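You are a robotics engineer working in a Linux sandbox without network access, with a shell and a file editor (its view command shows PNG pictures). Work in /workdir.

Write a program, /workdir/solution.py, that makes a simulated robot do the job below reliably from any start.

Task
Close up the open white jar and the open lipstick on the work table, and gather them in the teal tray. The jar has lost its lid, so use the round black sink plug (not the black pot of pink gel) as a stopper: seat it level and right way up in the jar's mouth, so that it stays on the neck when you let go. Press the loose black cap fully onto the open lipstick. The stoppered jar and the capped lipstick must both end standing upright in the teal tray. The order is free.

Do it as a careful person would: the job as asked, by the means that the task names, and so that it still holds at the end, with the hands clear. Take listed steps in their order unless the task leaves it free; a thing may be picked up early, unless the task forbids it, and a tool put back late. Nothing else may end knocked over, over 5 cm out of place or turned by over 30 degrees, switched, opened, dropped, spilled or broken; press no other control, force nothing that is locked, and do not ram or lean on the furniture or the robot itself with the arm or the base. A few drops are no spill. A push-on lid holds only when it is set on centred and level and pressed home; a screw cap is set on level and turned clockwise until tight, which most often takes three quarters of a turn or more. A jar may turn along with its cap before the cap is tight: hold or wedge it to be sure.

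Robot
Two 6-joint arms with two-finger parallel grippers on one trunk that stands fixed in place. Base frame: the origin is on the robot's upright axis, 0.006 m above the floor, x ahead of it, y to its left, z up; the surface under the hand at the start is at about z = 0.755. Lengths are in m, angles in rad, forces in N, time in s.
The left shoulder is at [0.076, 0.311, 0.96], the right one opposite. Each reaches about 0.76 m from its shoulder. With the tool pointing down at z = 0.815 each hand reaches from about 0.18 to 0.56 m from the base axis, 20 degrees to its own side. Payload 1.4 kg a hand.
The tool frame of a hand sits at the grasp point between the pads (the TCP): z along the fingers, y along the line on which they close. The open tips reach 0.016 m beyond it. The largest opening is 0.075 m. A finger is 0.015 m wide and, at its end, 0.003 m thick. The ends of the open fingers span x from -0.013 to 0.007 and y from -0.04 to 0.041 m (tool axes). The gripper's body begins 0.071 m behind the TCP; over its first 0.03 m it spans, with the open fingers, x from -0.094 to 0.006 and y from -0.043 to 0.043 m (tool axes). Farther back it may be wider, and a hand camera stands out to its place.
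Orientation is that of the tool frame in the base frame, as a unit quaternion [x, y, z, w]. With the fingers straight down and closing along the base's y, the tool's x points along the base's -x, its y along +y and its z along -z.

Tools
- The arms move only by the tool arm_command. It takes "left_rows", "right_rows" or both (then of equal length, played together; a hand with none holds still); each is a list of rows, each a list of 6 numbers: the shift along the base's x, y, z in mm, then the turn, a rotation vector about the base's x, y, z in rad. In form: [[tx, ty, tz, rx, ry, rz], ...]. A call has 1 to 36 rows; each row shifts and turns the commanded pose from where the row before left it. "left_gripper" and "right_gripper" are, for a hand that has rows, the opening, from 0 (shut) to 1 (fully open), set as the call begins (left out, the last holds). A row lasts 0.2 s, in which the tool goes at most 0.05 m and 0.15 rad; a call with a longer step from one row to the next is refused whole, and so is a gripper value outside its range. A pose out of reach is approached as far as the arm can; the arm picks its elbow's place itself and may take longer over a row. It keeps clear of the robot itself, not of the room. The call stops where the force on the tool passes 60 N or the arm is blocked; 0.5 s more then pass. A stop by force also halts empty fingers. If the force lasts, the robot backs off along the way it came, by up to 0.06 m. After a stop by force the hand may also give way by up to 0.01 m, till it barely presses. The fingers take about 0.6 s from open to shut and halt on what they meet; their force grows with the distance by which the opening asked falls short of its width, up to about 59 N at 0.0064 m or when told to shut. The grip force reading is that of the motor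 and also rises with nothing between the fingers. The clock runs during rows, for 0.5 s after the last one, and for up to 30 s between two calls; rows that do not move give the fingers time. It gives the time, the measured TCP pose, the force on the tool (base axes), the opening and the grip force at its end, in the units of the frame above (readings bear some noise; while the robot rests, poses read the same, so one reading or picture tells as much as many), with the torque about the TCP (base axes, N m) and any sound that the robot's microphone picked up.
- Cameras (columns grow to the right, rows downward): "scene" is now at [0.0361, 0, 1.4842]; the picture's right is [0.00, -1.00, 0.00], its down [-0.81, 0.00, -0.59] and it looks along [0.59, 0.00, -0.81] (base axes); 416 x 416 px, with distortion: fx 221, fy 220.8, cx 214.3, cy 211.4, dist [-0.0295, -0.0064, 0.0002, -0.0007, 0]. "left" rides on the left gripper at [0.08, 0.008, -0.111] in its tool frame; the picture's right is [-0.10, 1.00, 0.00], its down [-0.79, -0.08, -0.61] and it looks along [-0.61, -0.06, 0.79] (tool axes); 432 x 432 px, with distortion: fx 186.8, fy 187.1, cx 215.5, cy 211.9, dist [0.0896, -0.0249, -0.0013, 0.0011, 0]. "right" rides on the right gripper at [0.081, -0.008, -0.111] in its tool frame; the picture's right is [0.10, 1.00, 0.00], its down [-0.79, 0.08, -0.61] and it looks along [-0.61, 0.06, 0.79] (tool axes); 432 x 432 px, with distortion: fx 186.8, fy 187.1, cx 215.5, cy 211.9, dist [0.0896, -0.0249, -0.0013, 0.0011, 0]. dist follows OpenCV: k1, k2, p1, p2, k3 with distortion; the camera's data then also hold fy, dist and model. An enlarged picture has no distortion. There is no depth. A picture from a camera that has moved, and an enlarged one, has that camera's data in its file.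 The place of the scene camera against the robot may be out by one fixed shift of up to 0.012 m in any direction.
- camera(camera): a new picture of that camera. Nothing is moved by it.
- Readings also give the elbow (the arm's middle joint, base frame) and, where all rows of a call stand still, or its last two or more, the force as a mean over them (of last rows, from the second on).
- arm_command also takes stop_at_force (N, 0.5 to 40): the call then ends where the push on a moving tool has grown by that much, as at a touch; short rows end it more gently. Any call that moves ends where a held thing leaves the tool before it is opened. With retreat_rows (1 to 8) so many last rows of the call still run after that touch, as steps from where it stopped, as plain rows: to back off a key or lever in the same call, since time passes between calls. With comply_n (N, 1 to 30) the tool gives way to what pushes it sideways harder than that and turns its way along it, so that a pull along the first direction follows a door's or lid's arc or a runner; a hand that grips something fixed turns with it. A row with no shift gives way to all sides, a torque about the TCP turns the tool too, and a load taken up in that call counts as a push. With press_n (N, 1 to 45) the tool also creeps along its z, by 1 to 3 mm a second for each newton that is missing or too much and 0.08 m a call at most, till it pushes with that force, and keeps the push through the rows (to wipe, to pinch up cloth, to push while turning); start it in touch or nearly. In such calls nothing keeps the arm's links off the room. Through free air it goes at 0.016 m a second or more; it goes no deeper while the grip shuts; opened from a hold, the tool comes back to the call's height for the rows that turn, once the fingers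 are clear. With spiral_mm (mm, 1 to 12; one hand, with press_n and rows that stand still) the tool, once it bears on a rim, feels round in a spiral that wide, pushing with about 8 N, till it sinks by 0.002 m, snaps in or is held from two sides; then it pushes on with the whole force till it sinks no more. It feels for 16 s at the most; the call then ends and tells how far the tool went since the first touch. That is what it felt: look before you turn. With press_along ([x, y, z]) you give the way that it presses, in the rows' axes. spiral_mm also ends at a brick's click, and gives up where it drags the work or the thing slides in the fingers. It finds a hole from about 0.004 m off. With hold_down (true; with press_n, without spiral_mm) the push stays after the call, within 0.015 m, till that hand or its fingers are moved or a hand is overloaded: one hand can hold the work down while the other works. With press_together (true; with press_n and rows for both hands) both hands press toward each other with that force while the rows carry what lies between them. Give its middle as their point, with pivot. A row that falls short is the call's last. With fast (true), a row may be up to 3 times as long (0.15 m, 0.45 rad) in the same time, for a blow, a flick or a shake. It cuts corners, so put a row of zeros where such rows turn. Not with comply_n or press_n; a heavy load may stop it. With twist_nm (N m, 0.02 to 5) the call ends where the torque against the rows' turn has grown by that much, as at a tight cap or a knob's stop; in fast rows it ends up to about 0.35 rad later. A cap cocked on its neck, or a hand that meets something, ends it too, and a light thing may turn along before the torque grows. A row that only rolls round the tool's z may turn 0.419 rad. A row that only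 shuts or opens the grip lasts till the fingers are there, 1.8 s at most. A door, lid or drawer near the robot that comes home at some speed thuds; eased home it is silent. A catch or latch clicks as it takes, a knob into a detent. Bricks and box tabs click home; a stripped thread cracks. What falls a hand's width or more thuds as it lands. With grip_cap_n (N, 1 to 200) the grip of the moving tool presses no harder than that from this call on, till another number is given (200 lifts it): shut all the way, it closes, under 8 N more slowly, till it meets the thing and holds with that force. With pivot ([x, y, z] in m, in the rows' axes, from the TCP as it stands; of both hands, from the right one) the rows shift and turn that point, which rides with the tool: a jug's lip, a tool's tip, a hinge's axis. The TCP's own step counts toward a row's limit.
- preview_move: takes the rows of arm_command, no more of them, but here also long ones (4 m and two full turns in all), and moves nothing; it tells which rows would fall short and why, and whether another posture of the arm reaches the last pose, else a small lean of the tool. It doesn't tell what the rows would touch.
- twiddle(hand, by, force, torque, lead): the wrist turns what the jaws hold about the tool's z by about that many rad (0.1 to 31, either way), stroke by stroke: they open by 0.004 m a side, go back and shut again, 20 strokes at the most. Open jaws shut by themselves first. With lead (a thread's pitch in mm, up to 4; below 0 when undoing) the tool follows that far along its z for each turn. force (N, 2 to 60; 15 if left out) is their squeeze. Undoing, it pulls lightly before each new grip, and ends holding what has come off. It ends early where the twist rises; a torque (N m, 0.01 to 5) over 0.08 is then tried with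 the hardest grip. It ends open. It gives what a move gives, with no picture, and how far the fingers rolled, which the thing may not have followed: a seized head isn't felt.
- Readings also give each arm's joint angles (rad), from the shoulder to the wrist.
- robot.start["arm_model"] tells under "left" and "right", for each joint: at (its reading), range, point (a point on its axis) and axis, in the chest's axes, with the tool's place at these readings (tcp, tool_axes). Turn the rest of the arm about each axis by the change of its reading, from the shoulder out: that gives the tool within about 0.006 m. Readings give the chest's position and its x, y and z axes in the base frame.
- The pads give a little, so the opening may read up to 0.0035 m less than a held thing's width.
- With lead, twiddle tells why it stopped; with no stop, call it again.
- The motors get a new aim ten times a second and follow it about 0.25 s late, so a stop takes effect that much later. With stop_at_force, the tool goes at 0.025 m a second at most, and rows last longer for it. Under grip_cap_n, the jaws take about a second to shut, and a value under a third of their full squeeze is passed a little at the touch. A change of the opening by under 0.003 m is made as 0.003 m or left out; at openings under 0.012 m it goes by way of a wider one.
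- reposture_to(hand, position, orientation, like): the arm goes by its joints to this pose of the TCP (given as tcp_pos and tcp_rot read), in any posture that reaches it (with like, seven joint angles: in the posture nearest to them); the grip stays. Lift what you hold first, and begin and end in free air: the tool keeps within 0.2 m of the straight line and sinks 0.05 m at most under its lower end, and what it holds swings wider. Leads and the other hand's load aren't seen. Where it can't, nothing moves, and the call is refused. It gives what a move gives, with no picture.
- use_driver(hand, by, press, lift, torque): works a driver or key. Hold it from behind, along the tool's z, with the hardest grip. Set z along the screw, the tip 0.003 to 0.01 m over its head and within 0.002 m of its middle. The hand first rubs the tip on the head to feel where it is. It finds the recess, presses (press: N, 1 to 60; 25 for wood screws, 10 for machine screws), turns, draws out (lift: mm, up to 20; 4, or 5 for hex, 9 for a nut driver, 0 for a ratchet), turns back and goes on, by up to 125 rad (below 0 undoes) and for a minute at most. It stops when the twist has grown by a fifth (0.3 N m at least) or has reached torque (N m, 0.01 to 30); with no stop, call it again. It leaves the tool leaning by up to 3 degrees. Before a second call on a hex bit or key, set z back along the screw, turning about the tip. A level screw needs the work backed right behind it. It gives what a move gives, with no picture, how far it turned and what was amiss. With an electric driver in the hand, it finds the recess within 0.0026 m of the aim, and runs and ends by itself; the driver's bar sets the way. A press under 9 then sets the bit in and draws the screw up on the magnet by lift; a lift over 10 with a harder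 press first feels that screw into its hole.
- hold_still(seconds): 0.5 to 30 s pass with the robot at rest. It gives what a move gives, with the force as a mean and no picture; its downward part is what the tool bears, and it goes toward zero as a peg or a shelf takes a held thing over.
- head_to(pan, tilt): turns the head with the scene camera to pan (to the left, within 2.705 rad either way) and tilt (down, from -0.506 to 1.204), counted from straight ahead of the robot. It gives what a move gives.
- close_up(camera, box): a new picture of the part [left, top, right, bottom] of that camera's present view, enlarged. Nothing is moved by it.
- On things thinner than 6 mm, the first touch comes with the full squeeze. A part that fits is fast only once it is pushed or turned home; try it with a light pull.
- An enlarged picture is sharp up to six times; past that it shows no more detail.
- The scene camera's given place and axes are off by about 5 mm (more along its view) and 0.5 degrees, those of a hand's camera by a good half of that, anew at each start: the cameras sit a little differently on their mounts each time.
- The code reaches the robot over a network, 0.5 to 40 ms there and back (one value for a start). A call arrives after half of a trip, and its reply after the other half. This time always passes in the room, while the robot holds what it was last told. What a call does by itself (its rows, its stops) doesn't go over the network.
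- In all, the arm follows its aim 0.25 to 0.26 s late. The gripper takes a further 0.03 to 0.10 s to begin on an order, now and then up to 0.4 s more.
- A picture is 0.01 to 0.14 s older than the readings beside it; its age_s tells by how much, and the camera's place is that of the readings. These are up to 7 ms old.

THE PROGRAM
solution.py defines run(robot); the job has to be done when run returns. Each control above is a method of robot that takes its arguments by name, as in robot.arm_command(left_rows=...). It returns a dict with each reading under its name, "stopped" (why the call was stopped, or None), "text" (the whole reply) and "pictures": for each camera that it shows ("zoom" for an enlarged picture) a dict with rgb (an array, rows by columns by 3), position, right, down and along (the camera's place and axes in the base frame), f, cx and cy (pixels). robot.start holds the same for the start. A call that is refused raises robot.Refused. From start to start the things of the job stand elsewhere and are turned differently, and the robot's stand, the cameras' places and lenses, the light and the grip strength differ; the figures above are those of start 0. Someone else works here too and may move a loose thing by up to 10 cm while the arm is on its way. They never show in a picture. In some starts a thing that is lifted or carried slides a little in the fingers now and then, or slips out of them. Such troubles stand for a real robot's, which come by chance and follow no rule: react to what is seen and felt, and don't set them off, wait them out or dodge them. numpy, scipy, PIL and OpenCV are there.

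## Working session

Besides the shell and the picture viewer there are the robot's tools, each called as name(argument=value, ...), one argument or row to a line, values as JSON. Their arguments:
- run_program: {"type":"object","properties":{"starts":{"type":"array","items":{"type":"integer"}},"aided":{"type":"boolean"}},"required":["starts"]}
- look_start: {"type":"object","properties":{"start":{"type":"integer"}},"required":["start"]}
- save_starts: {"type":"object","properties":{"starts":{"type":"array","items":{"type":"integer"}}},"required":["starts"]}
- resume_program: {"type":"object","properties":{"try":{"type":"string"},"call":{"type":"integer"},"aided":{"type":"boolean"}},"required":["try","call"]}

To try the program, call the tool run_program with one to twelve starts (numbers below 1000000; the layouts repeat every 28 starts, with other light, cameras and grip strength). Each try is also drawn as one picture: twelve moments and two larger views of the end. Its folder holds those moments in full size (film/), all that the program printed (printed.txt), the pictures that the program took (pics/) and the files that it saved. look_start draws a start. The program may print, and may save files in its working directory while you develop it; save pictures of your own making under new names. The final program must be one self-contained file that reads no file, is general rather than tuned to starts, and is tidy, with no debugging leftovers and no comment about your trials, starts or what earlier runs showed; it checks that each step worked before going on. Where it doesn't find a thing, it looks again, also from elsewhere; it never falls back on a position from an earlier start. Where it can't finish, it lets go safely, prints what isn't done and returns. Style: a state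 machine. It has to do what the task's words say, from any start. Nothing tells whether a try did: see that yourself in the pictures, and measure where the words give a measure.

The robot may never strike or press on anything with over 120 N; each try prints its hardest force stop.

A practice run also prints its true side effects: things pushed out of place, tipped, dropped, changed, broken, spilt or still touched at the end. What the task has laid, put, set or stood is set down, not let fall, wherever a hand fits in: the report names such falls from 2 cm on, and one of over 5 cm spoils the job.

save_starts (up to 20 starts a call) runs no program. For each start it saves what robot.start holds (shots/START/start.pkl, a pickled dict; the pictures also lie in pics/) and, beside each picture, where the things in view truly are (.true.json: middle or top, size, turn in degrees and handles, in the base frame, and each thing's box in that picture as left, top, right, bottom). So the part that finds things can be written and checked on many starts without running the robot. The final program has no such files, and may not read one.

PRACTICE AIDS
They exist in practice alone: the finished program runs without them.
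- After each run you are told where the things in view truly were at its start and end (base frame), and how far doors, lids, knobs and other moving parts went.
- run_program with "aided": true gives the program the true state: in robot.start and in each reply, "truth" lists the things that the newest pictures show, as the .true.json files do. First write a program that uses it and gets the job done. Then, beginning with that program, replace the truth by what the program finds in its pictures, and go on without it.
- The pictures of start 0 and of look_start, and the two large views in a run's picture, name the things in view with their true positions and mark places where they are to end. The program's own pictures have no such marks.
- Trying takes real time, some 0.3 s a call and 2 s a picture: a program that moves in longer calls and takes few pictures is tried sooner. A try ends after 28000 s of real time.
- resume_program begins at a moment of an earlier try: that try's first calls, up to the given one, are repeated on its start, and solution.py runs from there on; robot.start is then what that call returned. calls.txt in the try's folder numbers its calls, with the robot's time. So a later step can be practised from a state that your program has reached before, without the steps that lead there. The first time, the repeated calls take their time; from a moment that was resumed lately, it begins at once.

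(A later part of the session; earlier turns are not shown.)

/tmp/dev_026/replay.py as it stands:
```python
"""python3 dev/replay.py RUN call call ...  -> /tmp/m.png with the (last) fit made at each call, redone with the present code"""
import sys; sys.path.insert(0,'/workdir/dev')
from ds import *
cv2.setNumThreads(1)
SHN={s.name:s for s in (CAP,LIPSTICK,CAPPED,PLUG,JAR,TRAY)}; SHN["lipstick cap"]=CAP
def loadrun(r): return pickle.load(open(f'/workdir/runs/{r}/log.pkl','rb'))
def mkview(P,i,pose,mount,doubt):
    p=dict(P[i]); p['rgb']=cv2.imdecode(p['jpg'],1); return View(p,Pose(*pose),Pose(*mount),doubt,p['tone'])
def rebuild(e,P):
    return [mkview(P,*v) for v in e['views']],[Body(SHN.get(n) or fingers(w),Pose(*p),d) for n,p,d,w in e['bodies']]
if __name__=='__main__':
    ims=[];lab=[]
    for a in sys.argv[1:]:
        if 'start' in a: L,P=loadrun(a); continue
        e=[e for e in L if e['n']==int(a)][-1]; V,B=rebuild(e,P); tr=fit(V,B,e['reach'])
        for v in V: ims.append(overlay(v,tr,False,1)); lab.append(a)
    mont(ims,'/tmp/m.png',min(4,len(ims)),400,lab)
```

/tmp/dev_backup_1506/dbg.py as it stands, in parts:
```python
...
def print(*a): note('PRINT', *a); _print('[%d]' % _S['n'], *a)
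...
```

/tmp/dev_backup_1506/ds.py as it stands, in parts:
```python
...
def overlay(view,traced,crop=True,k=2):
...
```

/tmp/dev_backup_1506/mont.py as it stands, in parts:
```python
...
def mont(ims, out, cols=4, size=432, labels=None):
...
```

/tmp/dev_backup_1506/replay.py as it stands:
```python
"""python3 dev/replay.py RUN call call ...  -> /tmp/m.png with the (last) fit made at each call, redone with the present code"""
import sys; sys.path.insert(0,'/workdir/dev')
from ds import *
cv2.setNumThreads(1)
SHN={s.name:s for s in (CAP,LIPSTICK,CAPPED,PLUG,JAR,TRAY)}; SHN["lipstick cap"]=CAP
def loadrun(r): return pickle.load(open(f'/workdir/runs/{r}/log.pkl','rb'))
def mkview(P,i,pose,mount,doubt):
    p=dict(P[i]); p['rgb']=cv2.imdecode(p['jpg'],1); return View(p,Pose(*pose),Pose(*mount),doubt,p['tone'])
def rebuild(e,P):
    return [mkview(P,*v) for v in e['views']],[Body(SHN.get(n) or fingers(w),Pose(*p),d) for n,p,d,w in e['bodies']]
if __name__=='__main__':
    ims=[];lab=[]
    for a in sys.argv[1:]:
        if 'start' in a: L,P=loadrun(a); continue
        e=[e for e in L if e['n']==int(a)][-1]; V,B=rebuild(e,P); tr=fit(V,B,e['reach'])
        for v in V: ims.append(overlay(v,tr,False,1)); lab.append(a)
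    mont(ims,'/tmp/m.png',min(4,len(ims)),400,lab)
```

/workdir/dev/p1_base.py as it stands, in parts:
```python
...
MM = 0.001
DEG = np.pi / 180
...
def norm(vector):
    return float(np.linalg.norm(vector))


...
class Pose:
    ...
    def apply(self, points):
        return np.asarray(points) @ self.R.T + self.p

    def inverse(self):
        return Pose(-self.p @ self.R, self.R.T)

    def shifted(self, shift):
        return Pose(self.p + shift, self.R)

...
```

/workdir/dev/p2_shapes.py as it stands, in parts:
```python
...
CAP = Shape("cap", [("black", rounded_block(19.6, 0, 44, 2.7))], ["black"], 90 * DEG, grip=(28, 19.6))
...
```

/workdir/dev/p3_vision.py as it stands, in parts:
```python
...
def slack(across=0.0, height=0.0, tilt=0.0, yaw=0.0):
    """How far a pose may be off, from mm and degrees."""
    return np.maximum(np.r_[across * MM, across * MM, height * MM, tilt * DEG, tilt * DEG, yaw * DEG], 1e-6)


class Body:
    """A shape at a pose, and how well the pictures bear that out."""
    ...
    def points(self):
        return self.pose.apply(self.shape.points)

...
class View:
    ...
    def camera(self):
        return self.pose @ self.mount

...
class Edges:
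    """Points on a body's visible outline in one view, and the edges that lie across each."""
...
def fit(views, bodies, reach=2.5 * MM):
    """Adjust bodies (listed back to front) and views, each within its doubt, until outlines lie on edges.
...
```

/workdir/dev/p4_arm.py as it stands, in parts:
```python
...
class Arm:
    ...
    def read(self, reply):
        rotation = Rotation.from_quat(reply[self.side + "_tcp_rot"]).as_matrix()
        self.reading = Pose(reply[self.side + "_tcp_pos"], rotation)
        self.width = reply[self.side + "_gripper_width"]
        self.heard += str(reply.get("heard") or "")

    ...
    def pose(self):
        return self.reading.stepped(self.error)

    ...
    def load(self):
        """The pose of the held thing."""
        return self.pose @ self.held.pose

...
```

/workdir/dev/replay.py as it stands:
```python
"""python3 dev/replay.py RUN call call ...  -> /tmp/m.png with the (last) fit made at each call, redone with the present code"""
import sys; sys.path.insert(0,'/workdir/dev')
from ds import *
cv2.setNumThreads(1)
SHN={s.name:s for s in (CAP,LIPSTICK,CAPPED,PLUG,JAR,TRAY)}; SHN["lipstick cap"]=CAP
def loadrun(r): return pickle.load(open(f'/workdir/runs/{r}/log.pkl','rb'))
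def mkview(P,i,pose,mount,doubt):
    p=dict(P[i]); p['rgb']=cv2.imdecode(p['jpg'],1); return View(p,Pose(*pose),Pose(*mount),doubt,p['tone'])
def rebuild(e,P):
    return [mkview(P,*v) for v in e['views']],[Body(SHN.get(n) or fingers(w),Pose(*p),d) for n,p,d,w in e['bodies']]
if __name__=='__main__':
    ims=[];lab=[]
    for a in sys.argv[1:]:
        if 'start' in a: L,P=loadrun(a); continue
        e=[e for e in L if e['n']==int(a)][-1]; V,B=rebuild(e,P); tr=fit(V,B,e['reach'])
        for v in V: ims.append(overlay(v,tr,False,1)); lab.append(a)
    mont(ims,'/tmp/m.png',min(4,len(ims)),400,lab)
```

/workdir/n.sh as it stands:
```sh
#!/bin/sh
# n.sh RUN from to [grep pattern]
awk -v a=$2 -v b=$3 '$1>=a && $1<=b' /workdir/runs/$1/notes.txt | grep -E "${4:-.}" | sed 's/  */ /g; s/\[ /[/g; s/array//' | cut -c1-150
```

```bash
cd /workdir && export OMP_NUM_THREADS=1; ./n.sh 043_start1027 150 540 'lower|hop' | awk '{gsub(/[\[\]]/,""); print}' | awk '$2=="hop"{print "HOP"; next} $5>-1.5{print $1,$3,$4,$5,"lag",$9,"t",$11,$12}' | paste -sd'|' | sed 's/HOP|/HOP\n/g'; ./n.sh 043_start1027 540 660 'ERRAND|post|lower|hop' | tail -14; python3 dev/replay.py 043_start1027 66 109 ; python3 - <<'E'
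import sys; sys.path.insert(0,'/workdir/dev')
from replay import *
L,P=loadrun('043_start1027'); ims=[]
for c in (67,109):
    e=[e for e in L if e['n']==c][-1]; V,B=rebuild(e,P); tr=fit(V,B,e['reach'])
    for v in V: ims.append(overlay(v,tr,False,2))
mont(ims,'/tmp/m.png',2,760)
E
```

```text
188 -1.2 0.3 -1.2 lag 0.00 t 1.96 0.18|191 -0.4 0.6 0.6 lag 0.23 t 1.64 0.18|194 -0.4 0.5 0.6 lag 2.18 t 1.60 0.51|197 -0.5 0.5 0.7 lag 4.12 t 1.63 0.55|200 -0.5 0.5 0.7 lag 6.10 t 1.73 0.76|HOP
251 0.4 -0.3 -0. lag 0.00 t 1.68 0.27|254 0.5 -0.4 0.6 lag 1.37 t 1.64 0.21|257 0.5 -0.4 0.6 lag 3.36 t 1.78 0.18|260 0.3 -0.4 0.7 lag 5.27 t 1.98 0.25|263 0.4 -0.3 0.7 lag 7.33 t 1.84 0.26|266 0.3 -0.3 0.7 lag 9.29 t 1.97 0.29|HOP
300 0.2 0. 0.7 lag 0.00 t 2.19 0.36|303 -0.1 0.1 0.7 lag 2.05 t 2.29 0.34|306 -0.1 0.2 0.7 lag 3.96 t 2.22 0.29|309 -0.1 0.2 0.7 lag 5.98 t 2.22 0.28|312 -0.2 0.3 0.8 lag 7.93 t 2.35 0.53|315 -0.4 0.3 0.8 lag 9.87 t 2.43 1.13|HOP
355 0.5 -1.3 0.2 lag 0.00 t 2.83 0.05|358 0. -0.7 0.4 lag 1.83 t 2.96 0.24|361 -0.1 -0.6 0.9 lag 3.36 t 2.91 0.79|364 -0.1 -0.6 0.8 lag 5.39 t 2.90 0.74|367 -0.2 -0.6 0.9 lag 7.30 t 3.03 1.33|370 -0.3 -0.5 1. lag 9.24 t 3.12 1.48|HOP
426 0.1 0.3 -0.6 lag 0.00 t 3.55 1.13|429 -0.2 -0.5 0.7 lag 0.68 t 3.12 0.50|432 -0.2 -0.8 0.8 lag 2.58 t 3.26 0.47|435 -0.4 -0.7 0.8 lag 4.59 t 3.26 0.46|438 -0.5 -0.5 1. lag 6.41 t 3.79 1.54|441 -0.4 -0.9 1. lag 8.35 t 3.98 1.33|HOP
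476 -0.5 0.4 0.3 lag 0.00 t 3.80 0.27|479 -0.4 0.1 0.8 lag 1.50 t 3.79 0.03|482 -0.4 0. 0.8 lag 3.49 t 3.87 0.12|485 -0.5 0.1 0.8 lag 5.46 t 3.87 0.46|488 -0.5 0.1 0.9 lag 7.41 t 4.13 0.81|491 -0.6 0.5 0.9 lag 9.34 t 4.29 1.50|HOP
529 0.3 -1. -1.3 lag 0.00 t 3.98 0.15|532 0.3 -0.6 -0.5 lag 1.16 t 3.88 1.45|535 0.3 -0.9 0.6 lag 2.04 t 3.72 1.45
624 lower [-1.7 -0.3 -27. ] off 1.32 lag 3.83 tilt 0.45 0.00
627 lower [-2.1 -0.1 -24.6] off 1.53 lag 5.26 tilt 0.54 0.00
630 lower [-2.3 -0. -22.6] off 1.71 lag 7.11 tilt 0.87 0.07
633 lower [-0.5 -0.5 -18.5] off 2.30 lag 6.81 tilt 0.68 0.19
636 lower [-2.4 -0. -16.6] off 1.88 lag 8.83 tilt 1.06 0.22
639 lower [-2.4 0.2 -12.5] off 1.75 lag 8.51 tilt 1.08 0.05
642 lower [-1.6 0.1 -8.9] off 0.66 lag 8.76 tilt 1.09 0.20
645 lower [-1.1 -0.1 -6.2] off 1.00 lag 9.19 tilt 1.09 0.24
648 lower [-1.8 -0.1 -2.9] off 1.64 lag 8.10 tilt 0.86 0.39
651 lower [0.1 -0.3 0.3] off 0.58 lag 0.00 tilt 0.64 0.29
654 lower [-0. -0.3 0.3] off 0.58 lag 2.03 tilt 0.60 0.28
658 lower [0.9 -0.5 -13.5] off 0.73 lag 0.00 tilt 0.24 0.00
659 lower [2.5 -0.5 -6.9] off 1.11 lag 0.00 tilt 0.51 0.00
660 lower [-1.5 0.2 -4.7] off 0.11 lag 0.23 tilt 0.11 0.00Traceback (most recent call last):
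  File "/workdir/dev/replay.py", line 15, in <module>
    e=[e for e in L if e['n']==int(a)][-1]; V,B=rebuild(e,P); tr=fit(V,B,e['reach'])
      ~~~~~~~~~~~~~~~~~~~~~~~~~~~~~~~~^^^^
IndexError: list index out of range
```

View /tmp/m.png

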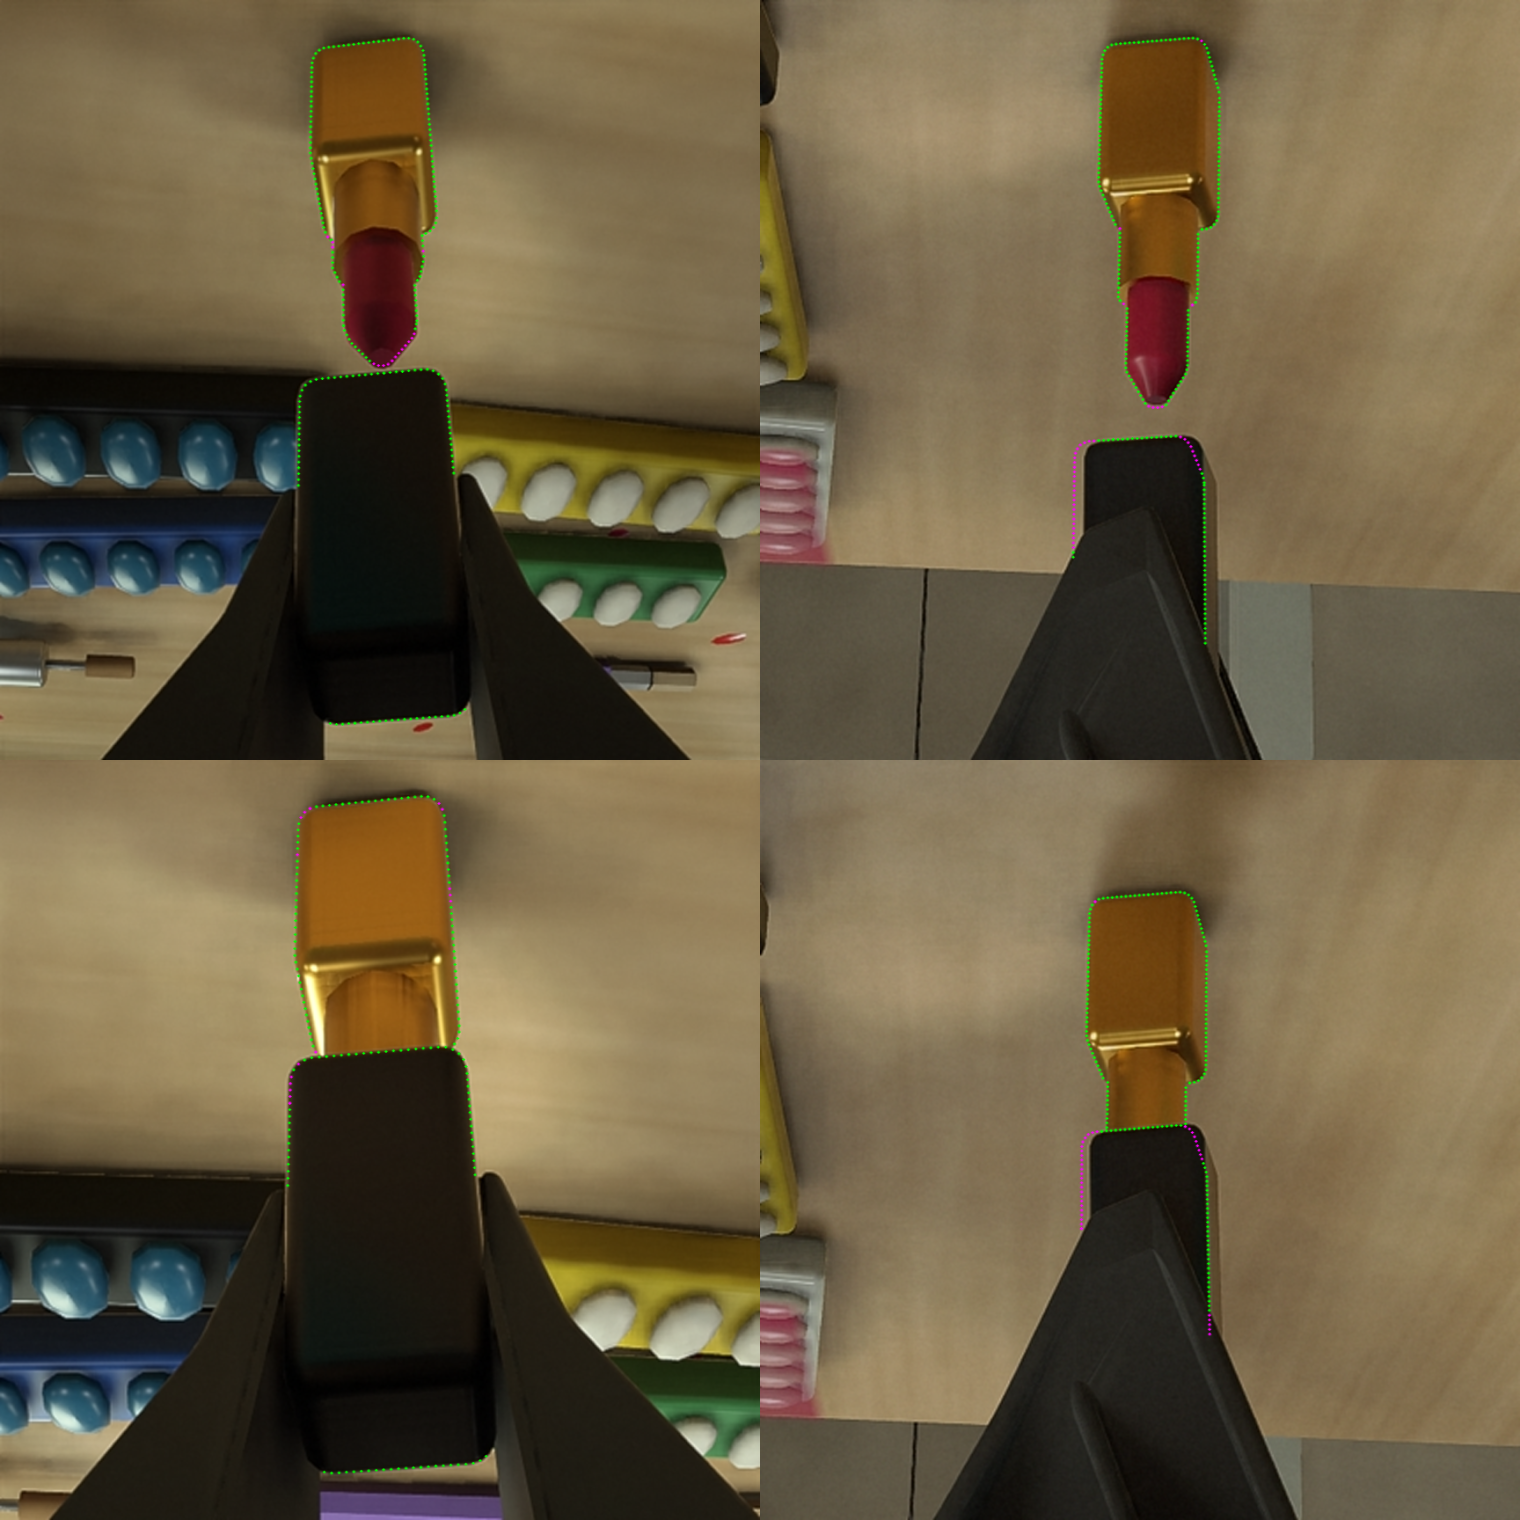

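```bash
cd /workdir && cat dev/pairds.py dev/pairev.py; ls -la /tmp/*.pkl
```

```text
import sys; sys.path.insert(0,'/workdir/dev')
from replay import *
out=[]
for d in sum([sorted(glob.glob('/workdir/runs/%s_start*'%a)) for a in sys.argv[1:]],[]):
    r=d.split('/')[-1]
    try: L,P=loadrun(r)
    except Exception: continue
    last=-99
    for e in L:
        if len(e['views'])==2:
            if e['n']-last>35 and 'cap' in e['truth']: out.append((r,e,{v[0]:P[v[0]] for v in e['views']}))
            last=e['n']
pickle.dump(out,open('/tmp/pair.pkl','wb')); print(len(out))
import sys; sys.path.insert(0,'/workdir/dev')
from replay import *
D=pickle.load(open('/tmp/pair.pkl','rb'))
_old=Body.parts_seen_from
def seen(self,eye):
    parts=_old(self,eye); eye=self.pose.inverse().apply(eye)
    if self.shape is CAP:
        for n in np.array([[1,0,0],[-1,0,0],[0,1,0],[0,-1,0]]):
            h=CAP.points@n; face=CAP.points[h>h.max()-DEPTH]; s=eye-face.mean(0)
            if -0.02<s@n/norm(s)<np.sin(G*DEG): parts.append(('gloss',face))
    return parts
for v in sys.argv[1:]:
    G,DEPTH=map(float,v.split(':')); DEPTH*=MM; Body.parts_seen_from=seen if G else _old; R=[]; ims=[]; rng=np.random.default_rng(0)
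    for r,e,P in D:
      for k in (0,-1,1):
        V,B=rebuild(e,P); known=B[0].pose; B[1].pose=B[1].pose.shifted(V[1].camera.R[:,0]*k*2.5*MM)
        for _ in range(2): tr=fit(V,B,e['reach'])
        a=known@B[0].pose.inverse(); T=e['truth']; d=(a.apply(B[1].middle)-a.apply(B[0].middle))/MM-np.subtract(T['cap'][:3],T['lip'][:3])
        s=tr[V[1],B[1]].support; R.append((norm(d[:2]),s))
        ims.append((s,overlay(V[1],tr,False,1),'%s %d %d e%.1f s%.2f'%(r.replace('start',''),e['n'],k,norm(d[:2]),s),r+str(e['n'])))
    R=np.array(R); print(v,'err',np.percentile(R[:,0],[50,80,90,95,98,100]),'sup',np.percentile(R[:,1],[0,2,5,10,25,50]),flush=True)
    ims.sort(key=lambda x:x[0]); u={}
    for x in ims: u.setdefault(x[3],x)
    ims=list(u.values()); mont([x[1] for x in ims[:10]],'/tmp/m_%d.png'%G,5,320,[x[2] for x in ims[:10]])
-rw-r--r-- 1 agent agent 34664209 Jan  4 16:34 /tmp/pair.pkl
-rw-r--r-- 1 agent agent 58067214 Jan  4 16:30 /tmp/tray.pkl
```

```bash
cd /workdir && export OMP_NUM_THREADS=1 && python3 dev/pairds.py 034 035 036 037 041 042 043 && cat > dev/pairev.py <<'E'
import sys; sys.path.insert(0,'/workdir/dev')
from replay import *
D=pickle.load(open('/tmp/pair.pkl','rb'))
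_old=Body.parts_seen_from
def seen(self,eye):
    parts=_old(self,eye); eye=self.pose.inverse().apply(eye)
    if self.shape is CAP:
        for n in np.array([[1,0,0],[-1,0,0],[0,1,0],[0,-1,0]]):
            h=CAP.points@n; face=CAP.points[h>h.max()-DEPTH]; s=eye-face.mean(0)
            if np.sin(LO*DEG)<s@n/norm(s)<np.sin(G*DEG): parts.append(('mirror',face))
    return parts
_t=Edges._trace
def tr_(self,index,part,*a):
    r=_t(self,index,part,*a)
    return tuple(x[:0] for x in r) if part[1]=='mirror' else r
Edges._trace=tr_
for v in sys.argv[1:]:
    LO,G,DEPTH=map(float,v.split(':')); DEPTH*=MM; Body.parts_seen_from=seen if G else _old; R=[]; ims=[]; rng=np.random.default_rng(0)
    for r,e,P in D:
      for k in (0,-1,1):
        V,B=rebuild(e,P); known=B[0].pose; B[1].pose=B[1].pose.shifted(V[1].camera.R[:,0]*k*2*MM)
        for _ in range(2): tr=fit(V,B,e['reach'])
        a=known@B[0].pose.inverse(); T=e['truth']; d=(a.apply(B[1].middle)-a.apply(B[0].middle))/MM-np.subtract(T['cap'][:3],T['lip'][:3])
        eye=B[1].pose.inverse().apply(V[1].camera.p); ang=np.degrees(np.arcsin(np.abs(eye[:2]).min()/norm(eye)))
        s=tr[V[1],B[1]].support; R.append((norm(d[:2]),s,ang,B[1].support))
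        ims.append((s,overlay(V[1],tr,False,1),'%s %d %d e%.1f s%.2f a%.0f'%(r.replace('start',''),e['n'],k,norm(d[:2]),s,ang),r,norm(d[:2])))
    R=np.array(R); print(v,'err',np.percentile(R[:,0],[50,80,90,95,98,100]),'sup',np.percentile(R[:,1],[0,2,5,10,25,50]),'own',R[:,3].min(),flush=True)
    for a,b in ((0,4),(4,8),(8,12),(12,16),(16,22),(22,50)):
        m=(R[:,2]>=a)&(R[:,2]<b)
        if m.any(): print('   ang',a,b,m.sum(),'err',np.percentile(R[m,0],[50,90,100]),'sup',np.percentile(R[m,1],[0,10,50]))
    ims.sort(key=lambda x:-x[4]); u={}
    for x in ims: u.setdefault(x[3],x)
    ims=list(u.values()); mont([x[1] for x in ims[:10]],'/tmp/m_%d.png'%G,5,320,[x[2] for x in ims[:10]])
E
(timeout 550 python3 dev/pairev.py 0:0:0 > /tmp/a.txt &  timeout 550 python3 dev/pairev.py 1:22:1 > /tmp/b.txt; wait); cat /tmp/a.txt /tmp/b.txt
```

```text
44
0:0:0 err [0.66 0.97 1.35 1.5  3.   5.52] sup [0.22 0.38 0.55 0.71 0.85 0.91] own 0.801980198019802
   ang 0 4 45 err [0.63 1.29 1.62] sup [0.68 0.71 0.88]
   ang 4 8 21 err [0.82 1.42 1.5 ] sup [0.55 0.58 0.9 ]
   ang 8 12 15 err [0.72 0.78 0.79] sup [0.87 0.87 0.93]
   ang 12 16 8 err [0.87 5.32 5.46] sup [0.22 0.24 0.77]
   ang 16 22 37 err [0.74 1.06 5.52] sup [0.25 0.69 0.92]
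   ang 22 50 6 err [0.3  0.42 0.43] sup [0.98 0.98 0.98]
1:22:1 err [0.64 1.08 1.47 1.6  3.31 5.4 ] sup [0.23 0.34 0.4  0.66 0.82 0.88] own 0.7435897435897436
   ang 0 4 48 err [0.63 1.45 1.6 ] sup [0.4  0.67 0.9 ]
   ang 4 8 18 err [0.66 2.03 2.15] sup [0.36 0.38 0.83]
   ang 8 12 15 err [0.42 0.82 0.86] sup [0.83 0.83 0.91]
   ang 12 16 12 err [0.88 1.47 1.49] sup [0.69 0.71 0.86]
   ang 16 22 33 err [0.93 1.6  5.4 ] sup [0.23 0.39 0.84]
   ang 22 50 6 err [0.3  0.42 0.43] sup [0.98 0.98 0.98]
```

```bash
cd /workdir && python3 -c "
import cv2,numpy as np
cv2.imwrite('/tmp/m.png',np.vstack([cv2.imread('/tmp/m_0.png'),cv2.imread('/tmp/m_22.png')]))"
```

```text
(no output)
```

View /tmp/m.png

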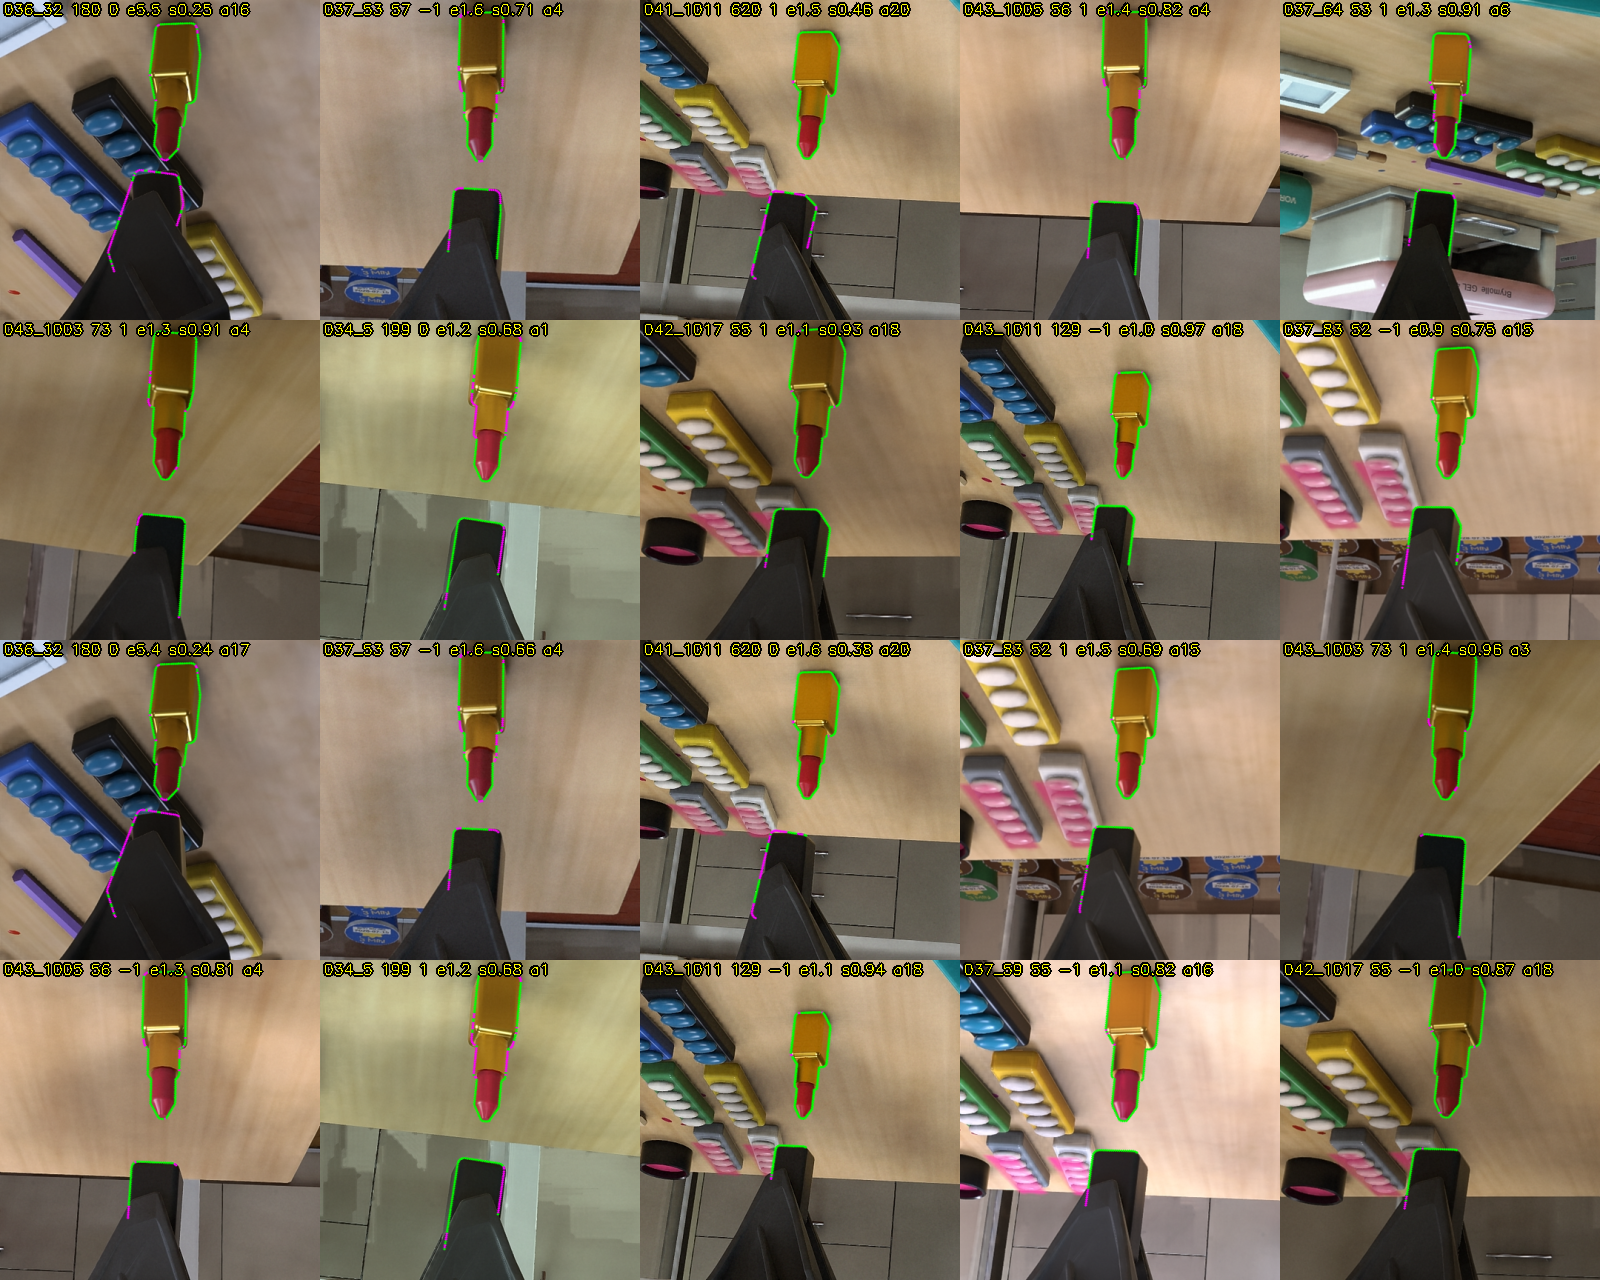

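```bash
cd /workdir && export OMP_NUM_THREADS=1 && python3 - <<'E'
import re
s=open('dev/pairds.py').read()
s=s.replace("""            if e['n']-last>35 and 'cap' in e['truth']: out""","""            k=0 if e['n']-last>35 else k+1
            if k in (1,3,5,7,9,11) and 'cap' in e['truth'] and r!='036_start32': out""")
open('dev/pairds.py','w').write(s)
s=open('dev/pairev.py').read()
s=s.replace("for k in (0,-1,1)","for k in (-1,1)").replace("k*2*MM)","k*1.5*MM); B[1].doubt=slack(2,2,3,0.5)")
s=s.replace("R.append((norm(d[:2]),s,ang,B[1].support))","R.append((norm(d[:2]),s,ang,B[1].support)); PR[r+'_%d'%(ang/8)].append((d@V[1].camera.R[:,0],s,ang))")
s=s.replace("R=[]; ims=[]","R=[]; PR=collections.defaultdict(list); ims=[]")
s+="""    pickle.dump(dict(PR),open('/tmp/pr_%s.pkl'%v,'wb'))
"""
open('dev/pairev.py','w').write(s)
E
python3 dev/pairds.py 034 035 036 037 041 042 043
(timeout 550 python3 dev/pairev.py 0:0:0 > /tmp/a.txt &  timeout 550 python3 dev/pairev.py 0:16:1 > /tmp/b.txt; wait); cat /tmp/a.txt /tmp/b.txt
cat > dev/prcmp.py <<'E'
import pickle,sys,numpy as np
A=[pickle.load(open('/tmp/pr_%s.pkl'%v,'rb')) for v in sys.argv[1:]]
for r in sorted(A[0],key=lambda r:np.mean(A[0][r],0)[2]):
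    if len(A[0][r])>3: print('%-14s a%2.0f'%(r.replace('start',''),np.mean(A[0][r],0)[2]),' | '.join('%5.2f ±%.2f s%.2f'%(np.mean(a[r],0)[0],np.std(a[r],0)[0],np.mean(a[r],0)[1]) if r in a else '-' for a in A))
E
python3 dev/prcmp.py 0:0:0 0:16:1
```

```text
242
0:0:0 err [0.61 1.09 1.67 2.24 3.86 6.94] sup [0.31 0.49 0.6  0.75 0.84 0.91] own 0.7558139534883721
   ang 0 4 200 err [0.6  1.29 2.07] sup [0.6  0.8  0.93]
   ang 4 8 52 err [1.08 1.97 6.94] sup [0.77 0.8  0.86]
   ang 8 12 63 err [0.88 1.97 2.76] sup [0.44 0.49 0.85]
   ang 12 16 61 err [0.5  3.81 4.88] sup [0.53 0.62 0.83]
   ang 16 22 84 err [0.48 1.11 4.29] sup [0.31 0.85 0.91]
   ang 22 50 24 err [0.48 0.93 0.99] sup [0.97 0.97 0.99]
0:16:1 err [0.6  0.96 1.27 1.66 2.11 6.94] sup [0.44 0.69 0.77 0.79 0.84 0.94] own 0.8235294117647058
   ang 0 4 202 err [0.63 1.36 6.94] sup [0.68 0.79 1.  ]
   ang 4 8 54 err [0.88 1.7  2.18] sup [0.79 0.82 0.93]
   ang 8 12 64 err [0.53 0.83 2.77] sup [0.77 0.81 0.88]
   ang 12 16 58 err [0.6  1.04 4.92] sup [0.64 0.69 0.84]
   ang 16 22 82 err [0.48 1.05 1.95] sup [0.44 0.81 0.9 ]
   ang 22 50 24 err [0.48 0.93 0.99] sup [0.97 0.97 0.99]
035_4_0        a 2  0.28 ±0.21 s0.95 |  0.30 ±0.24 s0.98
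042_1020_0     a 2  0.19 ±0.50 s0.80 |  0.10 ±0.51 s0.79
041_1020_0     a 2 -0.03 ±0.20 s0.85 | -0.10 ±0.20 s0.82
036_29_0       a 3  0.72 ±0.58 s0.97 |  0.75 ±0.51 s0.99
041_1011_0     a 3  0.42 ±0.30 s0.95 |  0.50 ±0.31 s1.00
034_27_0       a 3 -0.09 ±0.26 s0.91 | -0.20 ±0.26 s0.90
037_58_0       a 3 -0.56 ±0.37 s0.96 | -0.48 ±0.35 s0.98
041_1013_0     a 3 -0.57 ±0.59 s0.91 | -0.49 ±0.62 s0.86
043_1013_0     a 3 -0.59 ±0.35 s0.91 | -0.49 ±0.33 s0.86
037_53_0       a 3 -1.50 ±0.26 s0.77 | -1.54 ±0.30 s0.74
041_1015_0     a 3  0.33 ±0.27 s0.96 |  0.36 ±0.26 s1.00
035_12_0       a 3  0.50 ±0.30 s0.89 |  0.52 ±0.29 s0.99
043_1010_0     a 4 -0.04 ±0.32 s0.94 |  0.02 ±0.31 s1.00
041_1010_0     a 4 -0.06 ±0.25 s0.93 |  0.03 ±0.22 s1.00
042_1015_0     a 4  0.55 ±0.29 s0.96 |  0.59 ±0.30 s1.00
037_35_0       a 4 -0.32 ±0.27 s0.94 | -0.30 ±0.26 s1.00
043_1003_0     a 4  0.83 ±0.23 s0.92 |  0.84 ±0.27 s0.97
034_5_0        a 4  2.32 ±2.13 s0.77 |  2.47 ±2.05 s0.88
043_1005_0     a 4 -1.50 ±0.42 s0.83 | -1.52 ±0.40 s0.84
037_64_0       a 5 -1.43 ±0.28 s0.92 | -1.17 ±0.31 s0.91
035_1_0        a 5  0.40 ±0.61 s0.84 |  0.47 ±0.68 s0.96
043_1027_1     a 9 -1.80 ±0.40 s0.60 | -0.28 ±0.36 s0.89
037_61_1       a10 -0.55 ±0.20 s0.93 | -0.46 ±0.19 s1.00
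041_1018_1     a10 -0.63 ±0.23 s0.90 | -0.58 ±0.22 s1.00
041_1027_1     a11 -0.92 ±0.30 s0.52 | -0.18 ±0.20 s0.84
036_47_1       a11  0.72 ±0.93 s0.84 |  0.73 ±0.90 s0.87
037_75_1       a12  0.03 ±0.21 s0.84 | -0.05 ±0.23 s0.78
034_27_1       a13  0.49 ±1.92 s0.84 |  0.46 ±1.95 s0.87
037_83_1       a14 -0.48 ±0.28 s0.79 | -0.74 ±0.30 s0.69
041_1011_1     a15 -3.73 ±0.30 s0.61 | -0.60 ±0.23 s0.87
037_32_1       a15 -0.12 ±0.18 s0.91 |  0.01 ±0.19 s1.00
034_5_2        a16 -0.13 ±0.24 s0.85 | -0.12 ±0.16 s0.86
037_59_2       a17 -0.04 ±0.53 s0.91 | -0.25 ±0.54 s0.82
042_1017_2     a17  0.15 ±0.29 s0.90 |  0.11 ±0.30 s0.87
041_1017_2     a17  0.40 ±0.15 s0.90 |  0.34 ±0.17 s0.87
043_1011_2     a18 -1.04 ±1.49 s0.85 | -0.28 ±0.30 s0.96
043_1027_2     a18  0.47 ±0.39 s0.99 |  0.46 ±0.40 s0.98
036_47_2       a18  0.11 ±0.34 s0.98 |  0.11 ±0.34 s0.98
042_1009_3     a30 -0.40 ±0.19 s1.00 | -0.40 ±0.19 s1.00
037_57_3       a32 -0.33 ±0.18 s0.98 | -0.33 ±0.18 s0.98
```

```bash
cd /workdir && export OMP_NUM_THREADS=1
(timeout 550 python3 dev/pairev.py 0:20:1 > /tmp/a.txt &  timeout 550 python3 dev/pairev.py 2:17:1 > /tmp/b.txt; wait); cat /tmp/a.txt /tmp/b.txt; python3 dev/prcmp.py 0:16:1 0:20:1 2:17:1 | tail -19;  ./n.sh 042_start1020 60 380 'lower|hop' | awk '{gsub(/[\[\]]/,""); print}' | awk '$2=="hop"{print "HOP"; next} $5>-1.5{print $1,$3,$4,$5,"lag",$9,"t",$11,$12}' | paste -sd'|' | sed 's/HOP|/HOP\n/g'
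```

```text
0:20:1 err [0.6  0.97 1.27 1.66 2.11 6.94] sup [0.43 0.69 0.76 0.79 0.84 0.93] own 0.8235294117647058
   ang 0 4 202 err [0.63 1.36 6.94] sup [0.68 0.79 1.  ]
   ang 4 8 54 err [0.88 1.7  2.18] sup [0.79 0.82 0.93]
   ang 8 12 64 err [0.53 0.83 2.77] sup [0.77 0.81 0.88]
   ang 12 16 58 err [0.6  1.04 4.92] sup [0.64 0.69 0.84]
   ang 16 22 82 err [0.55 1.08 2.08] sup [0.43 0.8  0.86]
   ang 22 50 24 err [0.48 0.93 0.99] sup [0.97 0.97 0.99]
2:17:1 err [0.6  0.96 1.25 1.66 2.1  6.94] sup [0.43 0.7  0.77 0.8  0.84 0.93] own 0.8977272727272727
   ang 0 4 202 err [0.6  1.31 6.94] sup [0.6  0.8  0.94]
   ang 4 8 54 err [0.88 1.7  2.13] sup [0.79 0.83 0.93]
   ang 8 12 62 err [0.54 0.83 2.78] sup [0.78 0.82 0.89]
   ang 12 16 60 err [0.6  0.98 4.91] sup [0.65 0.71 0.84]
   ang 16 22 82 err [0.46 1.08 2.08] sup [0.43 0.8  0.87]
   ang 22 50 24 err [0.48 0.93 0.99] sup [0.97 0.97 0.99]
037_61_1       a10 -0.46 ±0.19 s1.00 | -0.46 ±0.19 s1.00 | -0.46 ±0.19 s1.00
041_1018_1     a10 -0.58 ±0.22 s1.00 | -0.58 ±0.22 s1.00 | -0.58 ±0.22 s1.00
036_47_1       a11  0.73 ±0.90 s0.87 |  0.73 ±0.90 s0.87 |  0.73 ±0.91 s0.87
037_75_1       a12 -0.05 ±0.23 s0.78 | -0.05 ±0.23 s0.78 | -0.04 ±0.23 s0.78
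034_27_1       a12  0.46 ±1.95 s0.87 |  0.46 ±1.95 s0.87 |  0.46 ±1.94 s0.87
037_83_1       a14 -0.74 ±0.30 s0.69 | -0.74 ±0.30 s0.69 | -0.73 ±0.30 s0.70
037_32_1       a15  0.01 ±0.19 s1.00 |  0.01 ±0.19 s1.00 |  0.01 ±0.19 s1.00
041_1011_1     a15 -0.60 ±0.23 s0.87 | -0.60 ±0.23 s0.87 | -0.60 ±0.23 s0.87
034_5_1        a16 -0.32 ±0.30 s0.84 | -0.32 ±0.30 s0.84 | -0.31 ±0.30 s0.84
034_5_2        a16 -0.12 ±0.16 s0.86 | -0.12 ±0.16 s0.86 | -0.12 ±0.17 s0.87
037_59_2       a17 -0.25 ±0.54 s0.82 | -0.25 ±0.54 s0.81 | -0.25 ±0.53 s0.82
042_1017_2     a17  0.11 ±0.30 s0.87 |  0.07 ±0.29 s0.83 |  0.07 ±0.29 s0.84
041_1011_2     a17 -1.42 ±0.48 s0.64 | -1.48 ±0.54 s0.63 | -1.48 ±0.54 s0.63
041_1017_2     a17  0.34 ±0.17 s0.87 |  0.27 ±0.18 s0.82 |  0.28 ±0.18 s0.83
043_1011_2     a18 -0.28 ±0.30 s0.96 | -0.63 ±0.33 s0.93 | -0.37 ±0.36 s0.95
043_1027_2     a18  0.46 ±0.40 s0.98 |  0.48 ±0.41 s0.99 |  0.47 ±0.39 s0.99
036_47_2       a18  0.11 ±0.34 s0.98 |  0.23 ±0.35 s0.96 |  0.13 ±0.34 s0.98
042_1009_3     a30 -0.40 ±0.19 s1.00 | -0.40 ±0.19 s1.00 | -0.40 ±0.19 s1.00
037_57_3       a32 -0.33 ±0.18 s0.98 | -0.33 ±0.18 s0.98 | -0.33 ±0.18 s0.98
130 1.2 -0.2 -0.5 lag 0.00 t 1.07 0.35|HOP
165 -0.1 0.7 -0.3 lag 0.00 t 1.33 0.24|168 -0.4 0.8 -0.4 lag 2.03 t 1.44 0.24|171 -0.7 0.8 -0.4 lag 4.06 t 1.34 0.32|174 -1.1 0.9 -0.5 lag 6.18 t 1.57 0.71|HOP
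215 -0.6 -0. -0.6 lag 0.00 t 1.45 0.25|218 -0.9 0.1 -0.3 lag 1.75 t 1.60 0.20|221 -1. 0.1 -0.4 lag 3.80 t 1.36 0.25|224 -1.2 0.2 -0.3 lag 5.78 t 1.62 0.44|HOP
285 0.8 -0.1 -1.2 lag 0.00 t 1.43 0.22|288 0.8 -0.2 -1.2 lag 1.99 t 1.43 0.33|291 0.6 0.5 -0.7 lag 3.44 t 1.43 0.14|294 0.5 0.7 -0.1 lag 4.88 t 1.33 0.26|297 0.4 0.7 -0.1 lag 6.91 t 1.44 0.75|HOP
370 1.2 0.2 1.1 lag 0.00 t 1.25 0.07|380 -4.5 1.6 -1.4 lag 2.53 t 1.20 0.00
```

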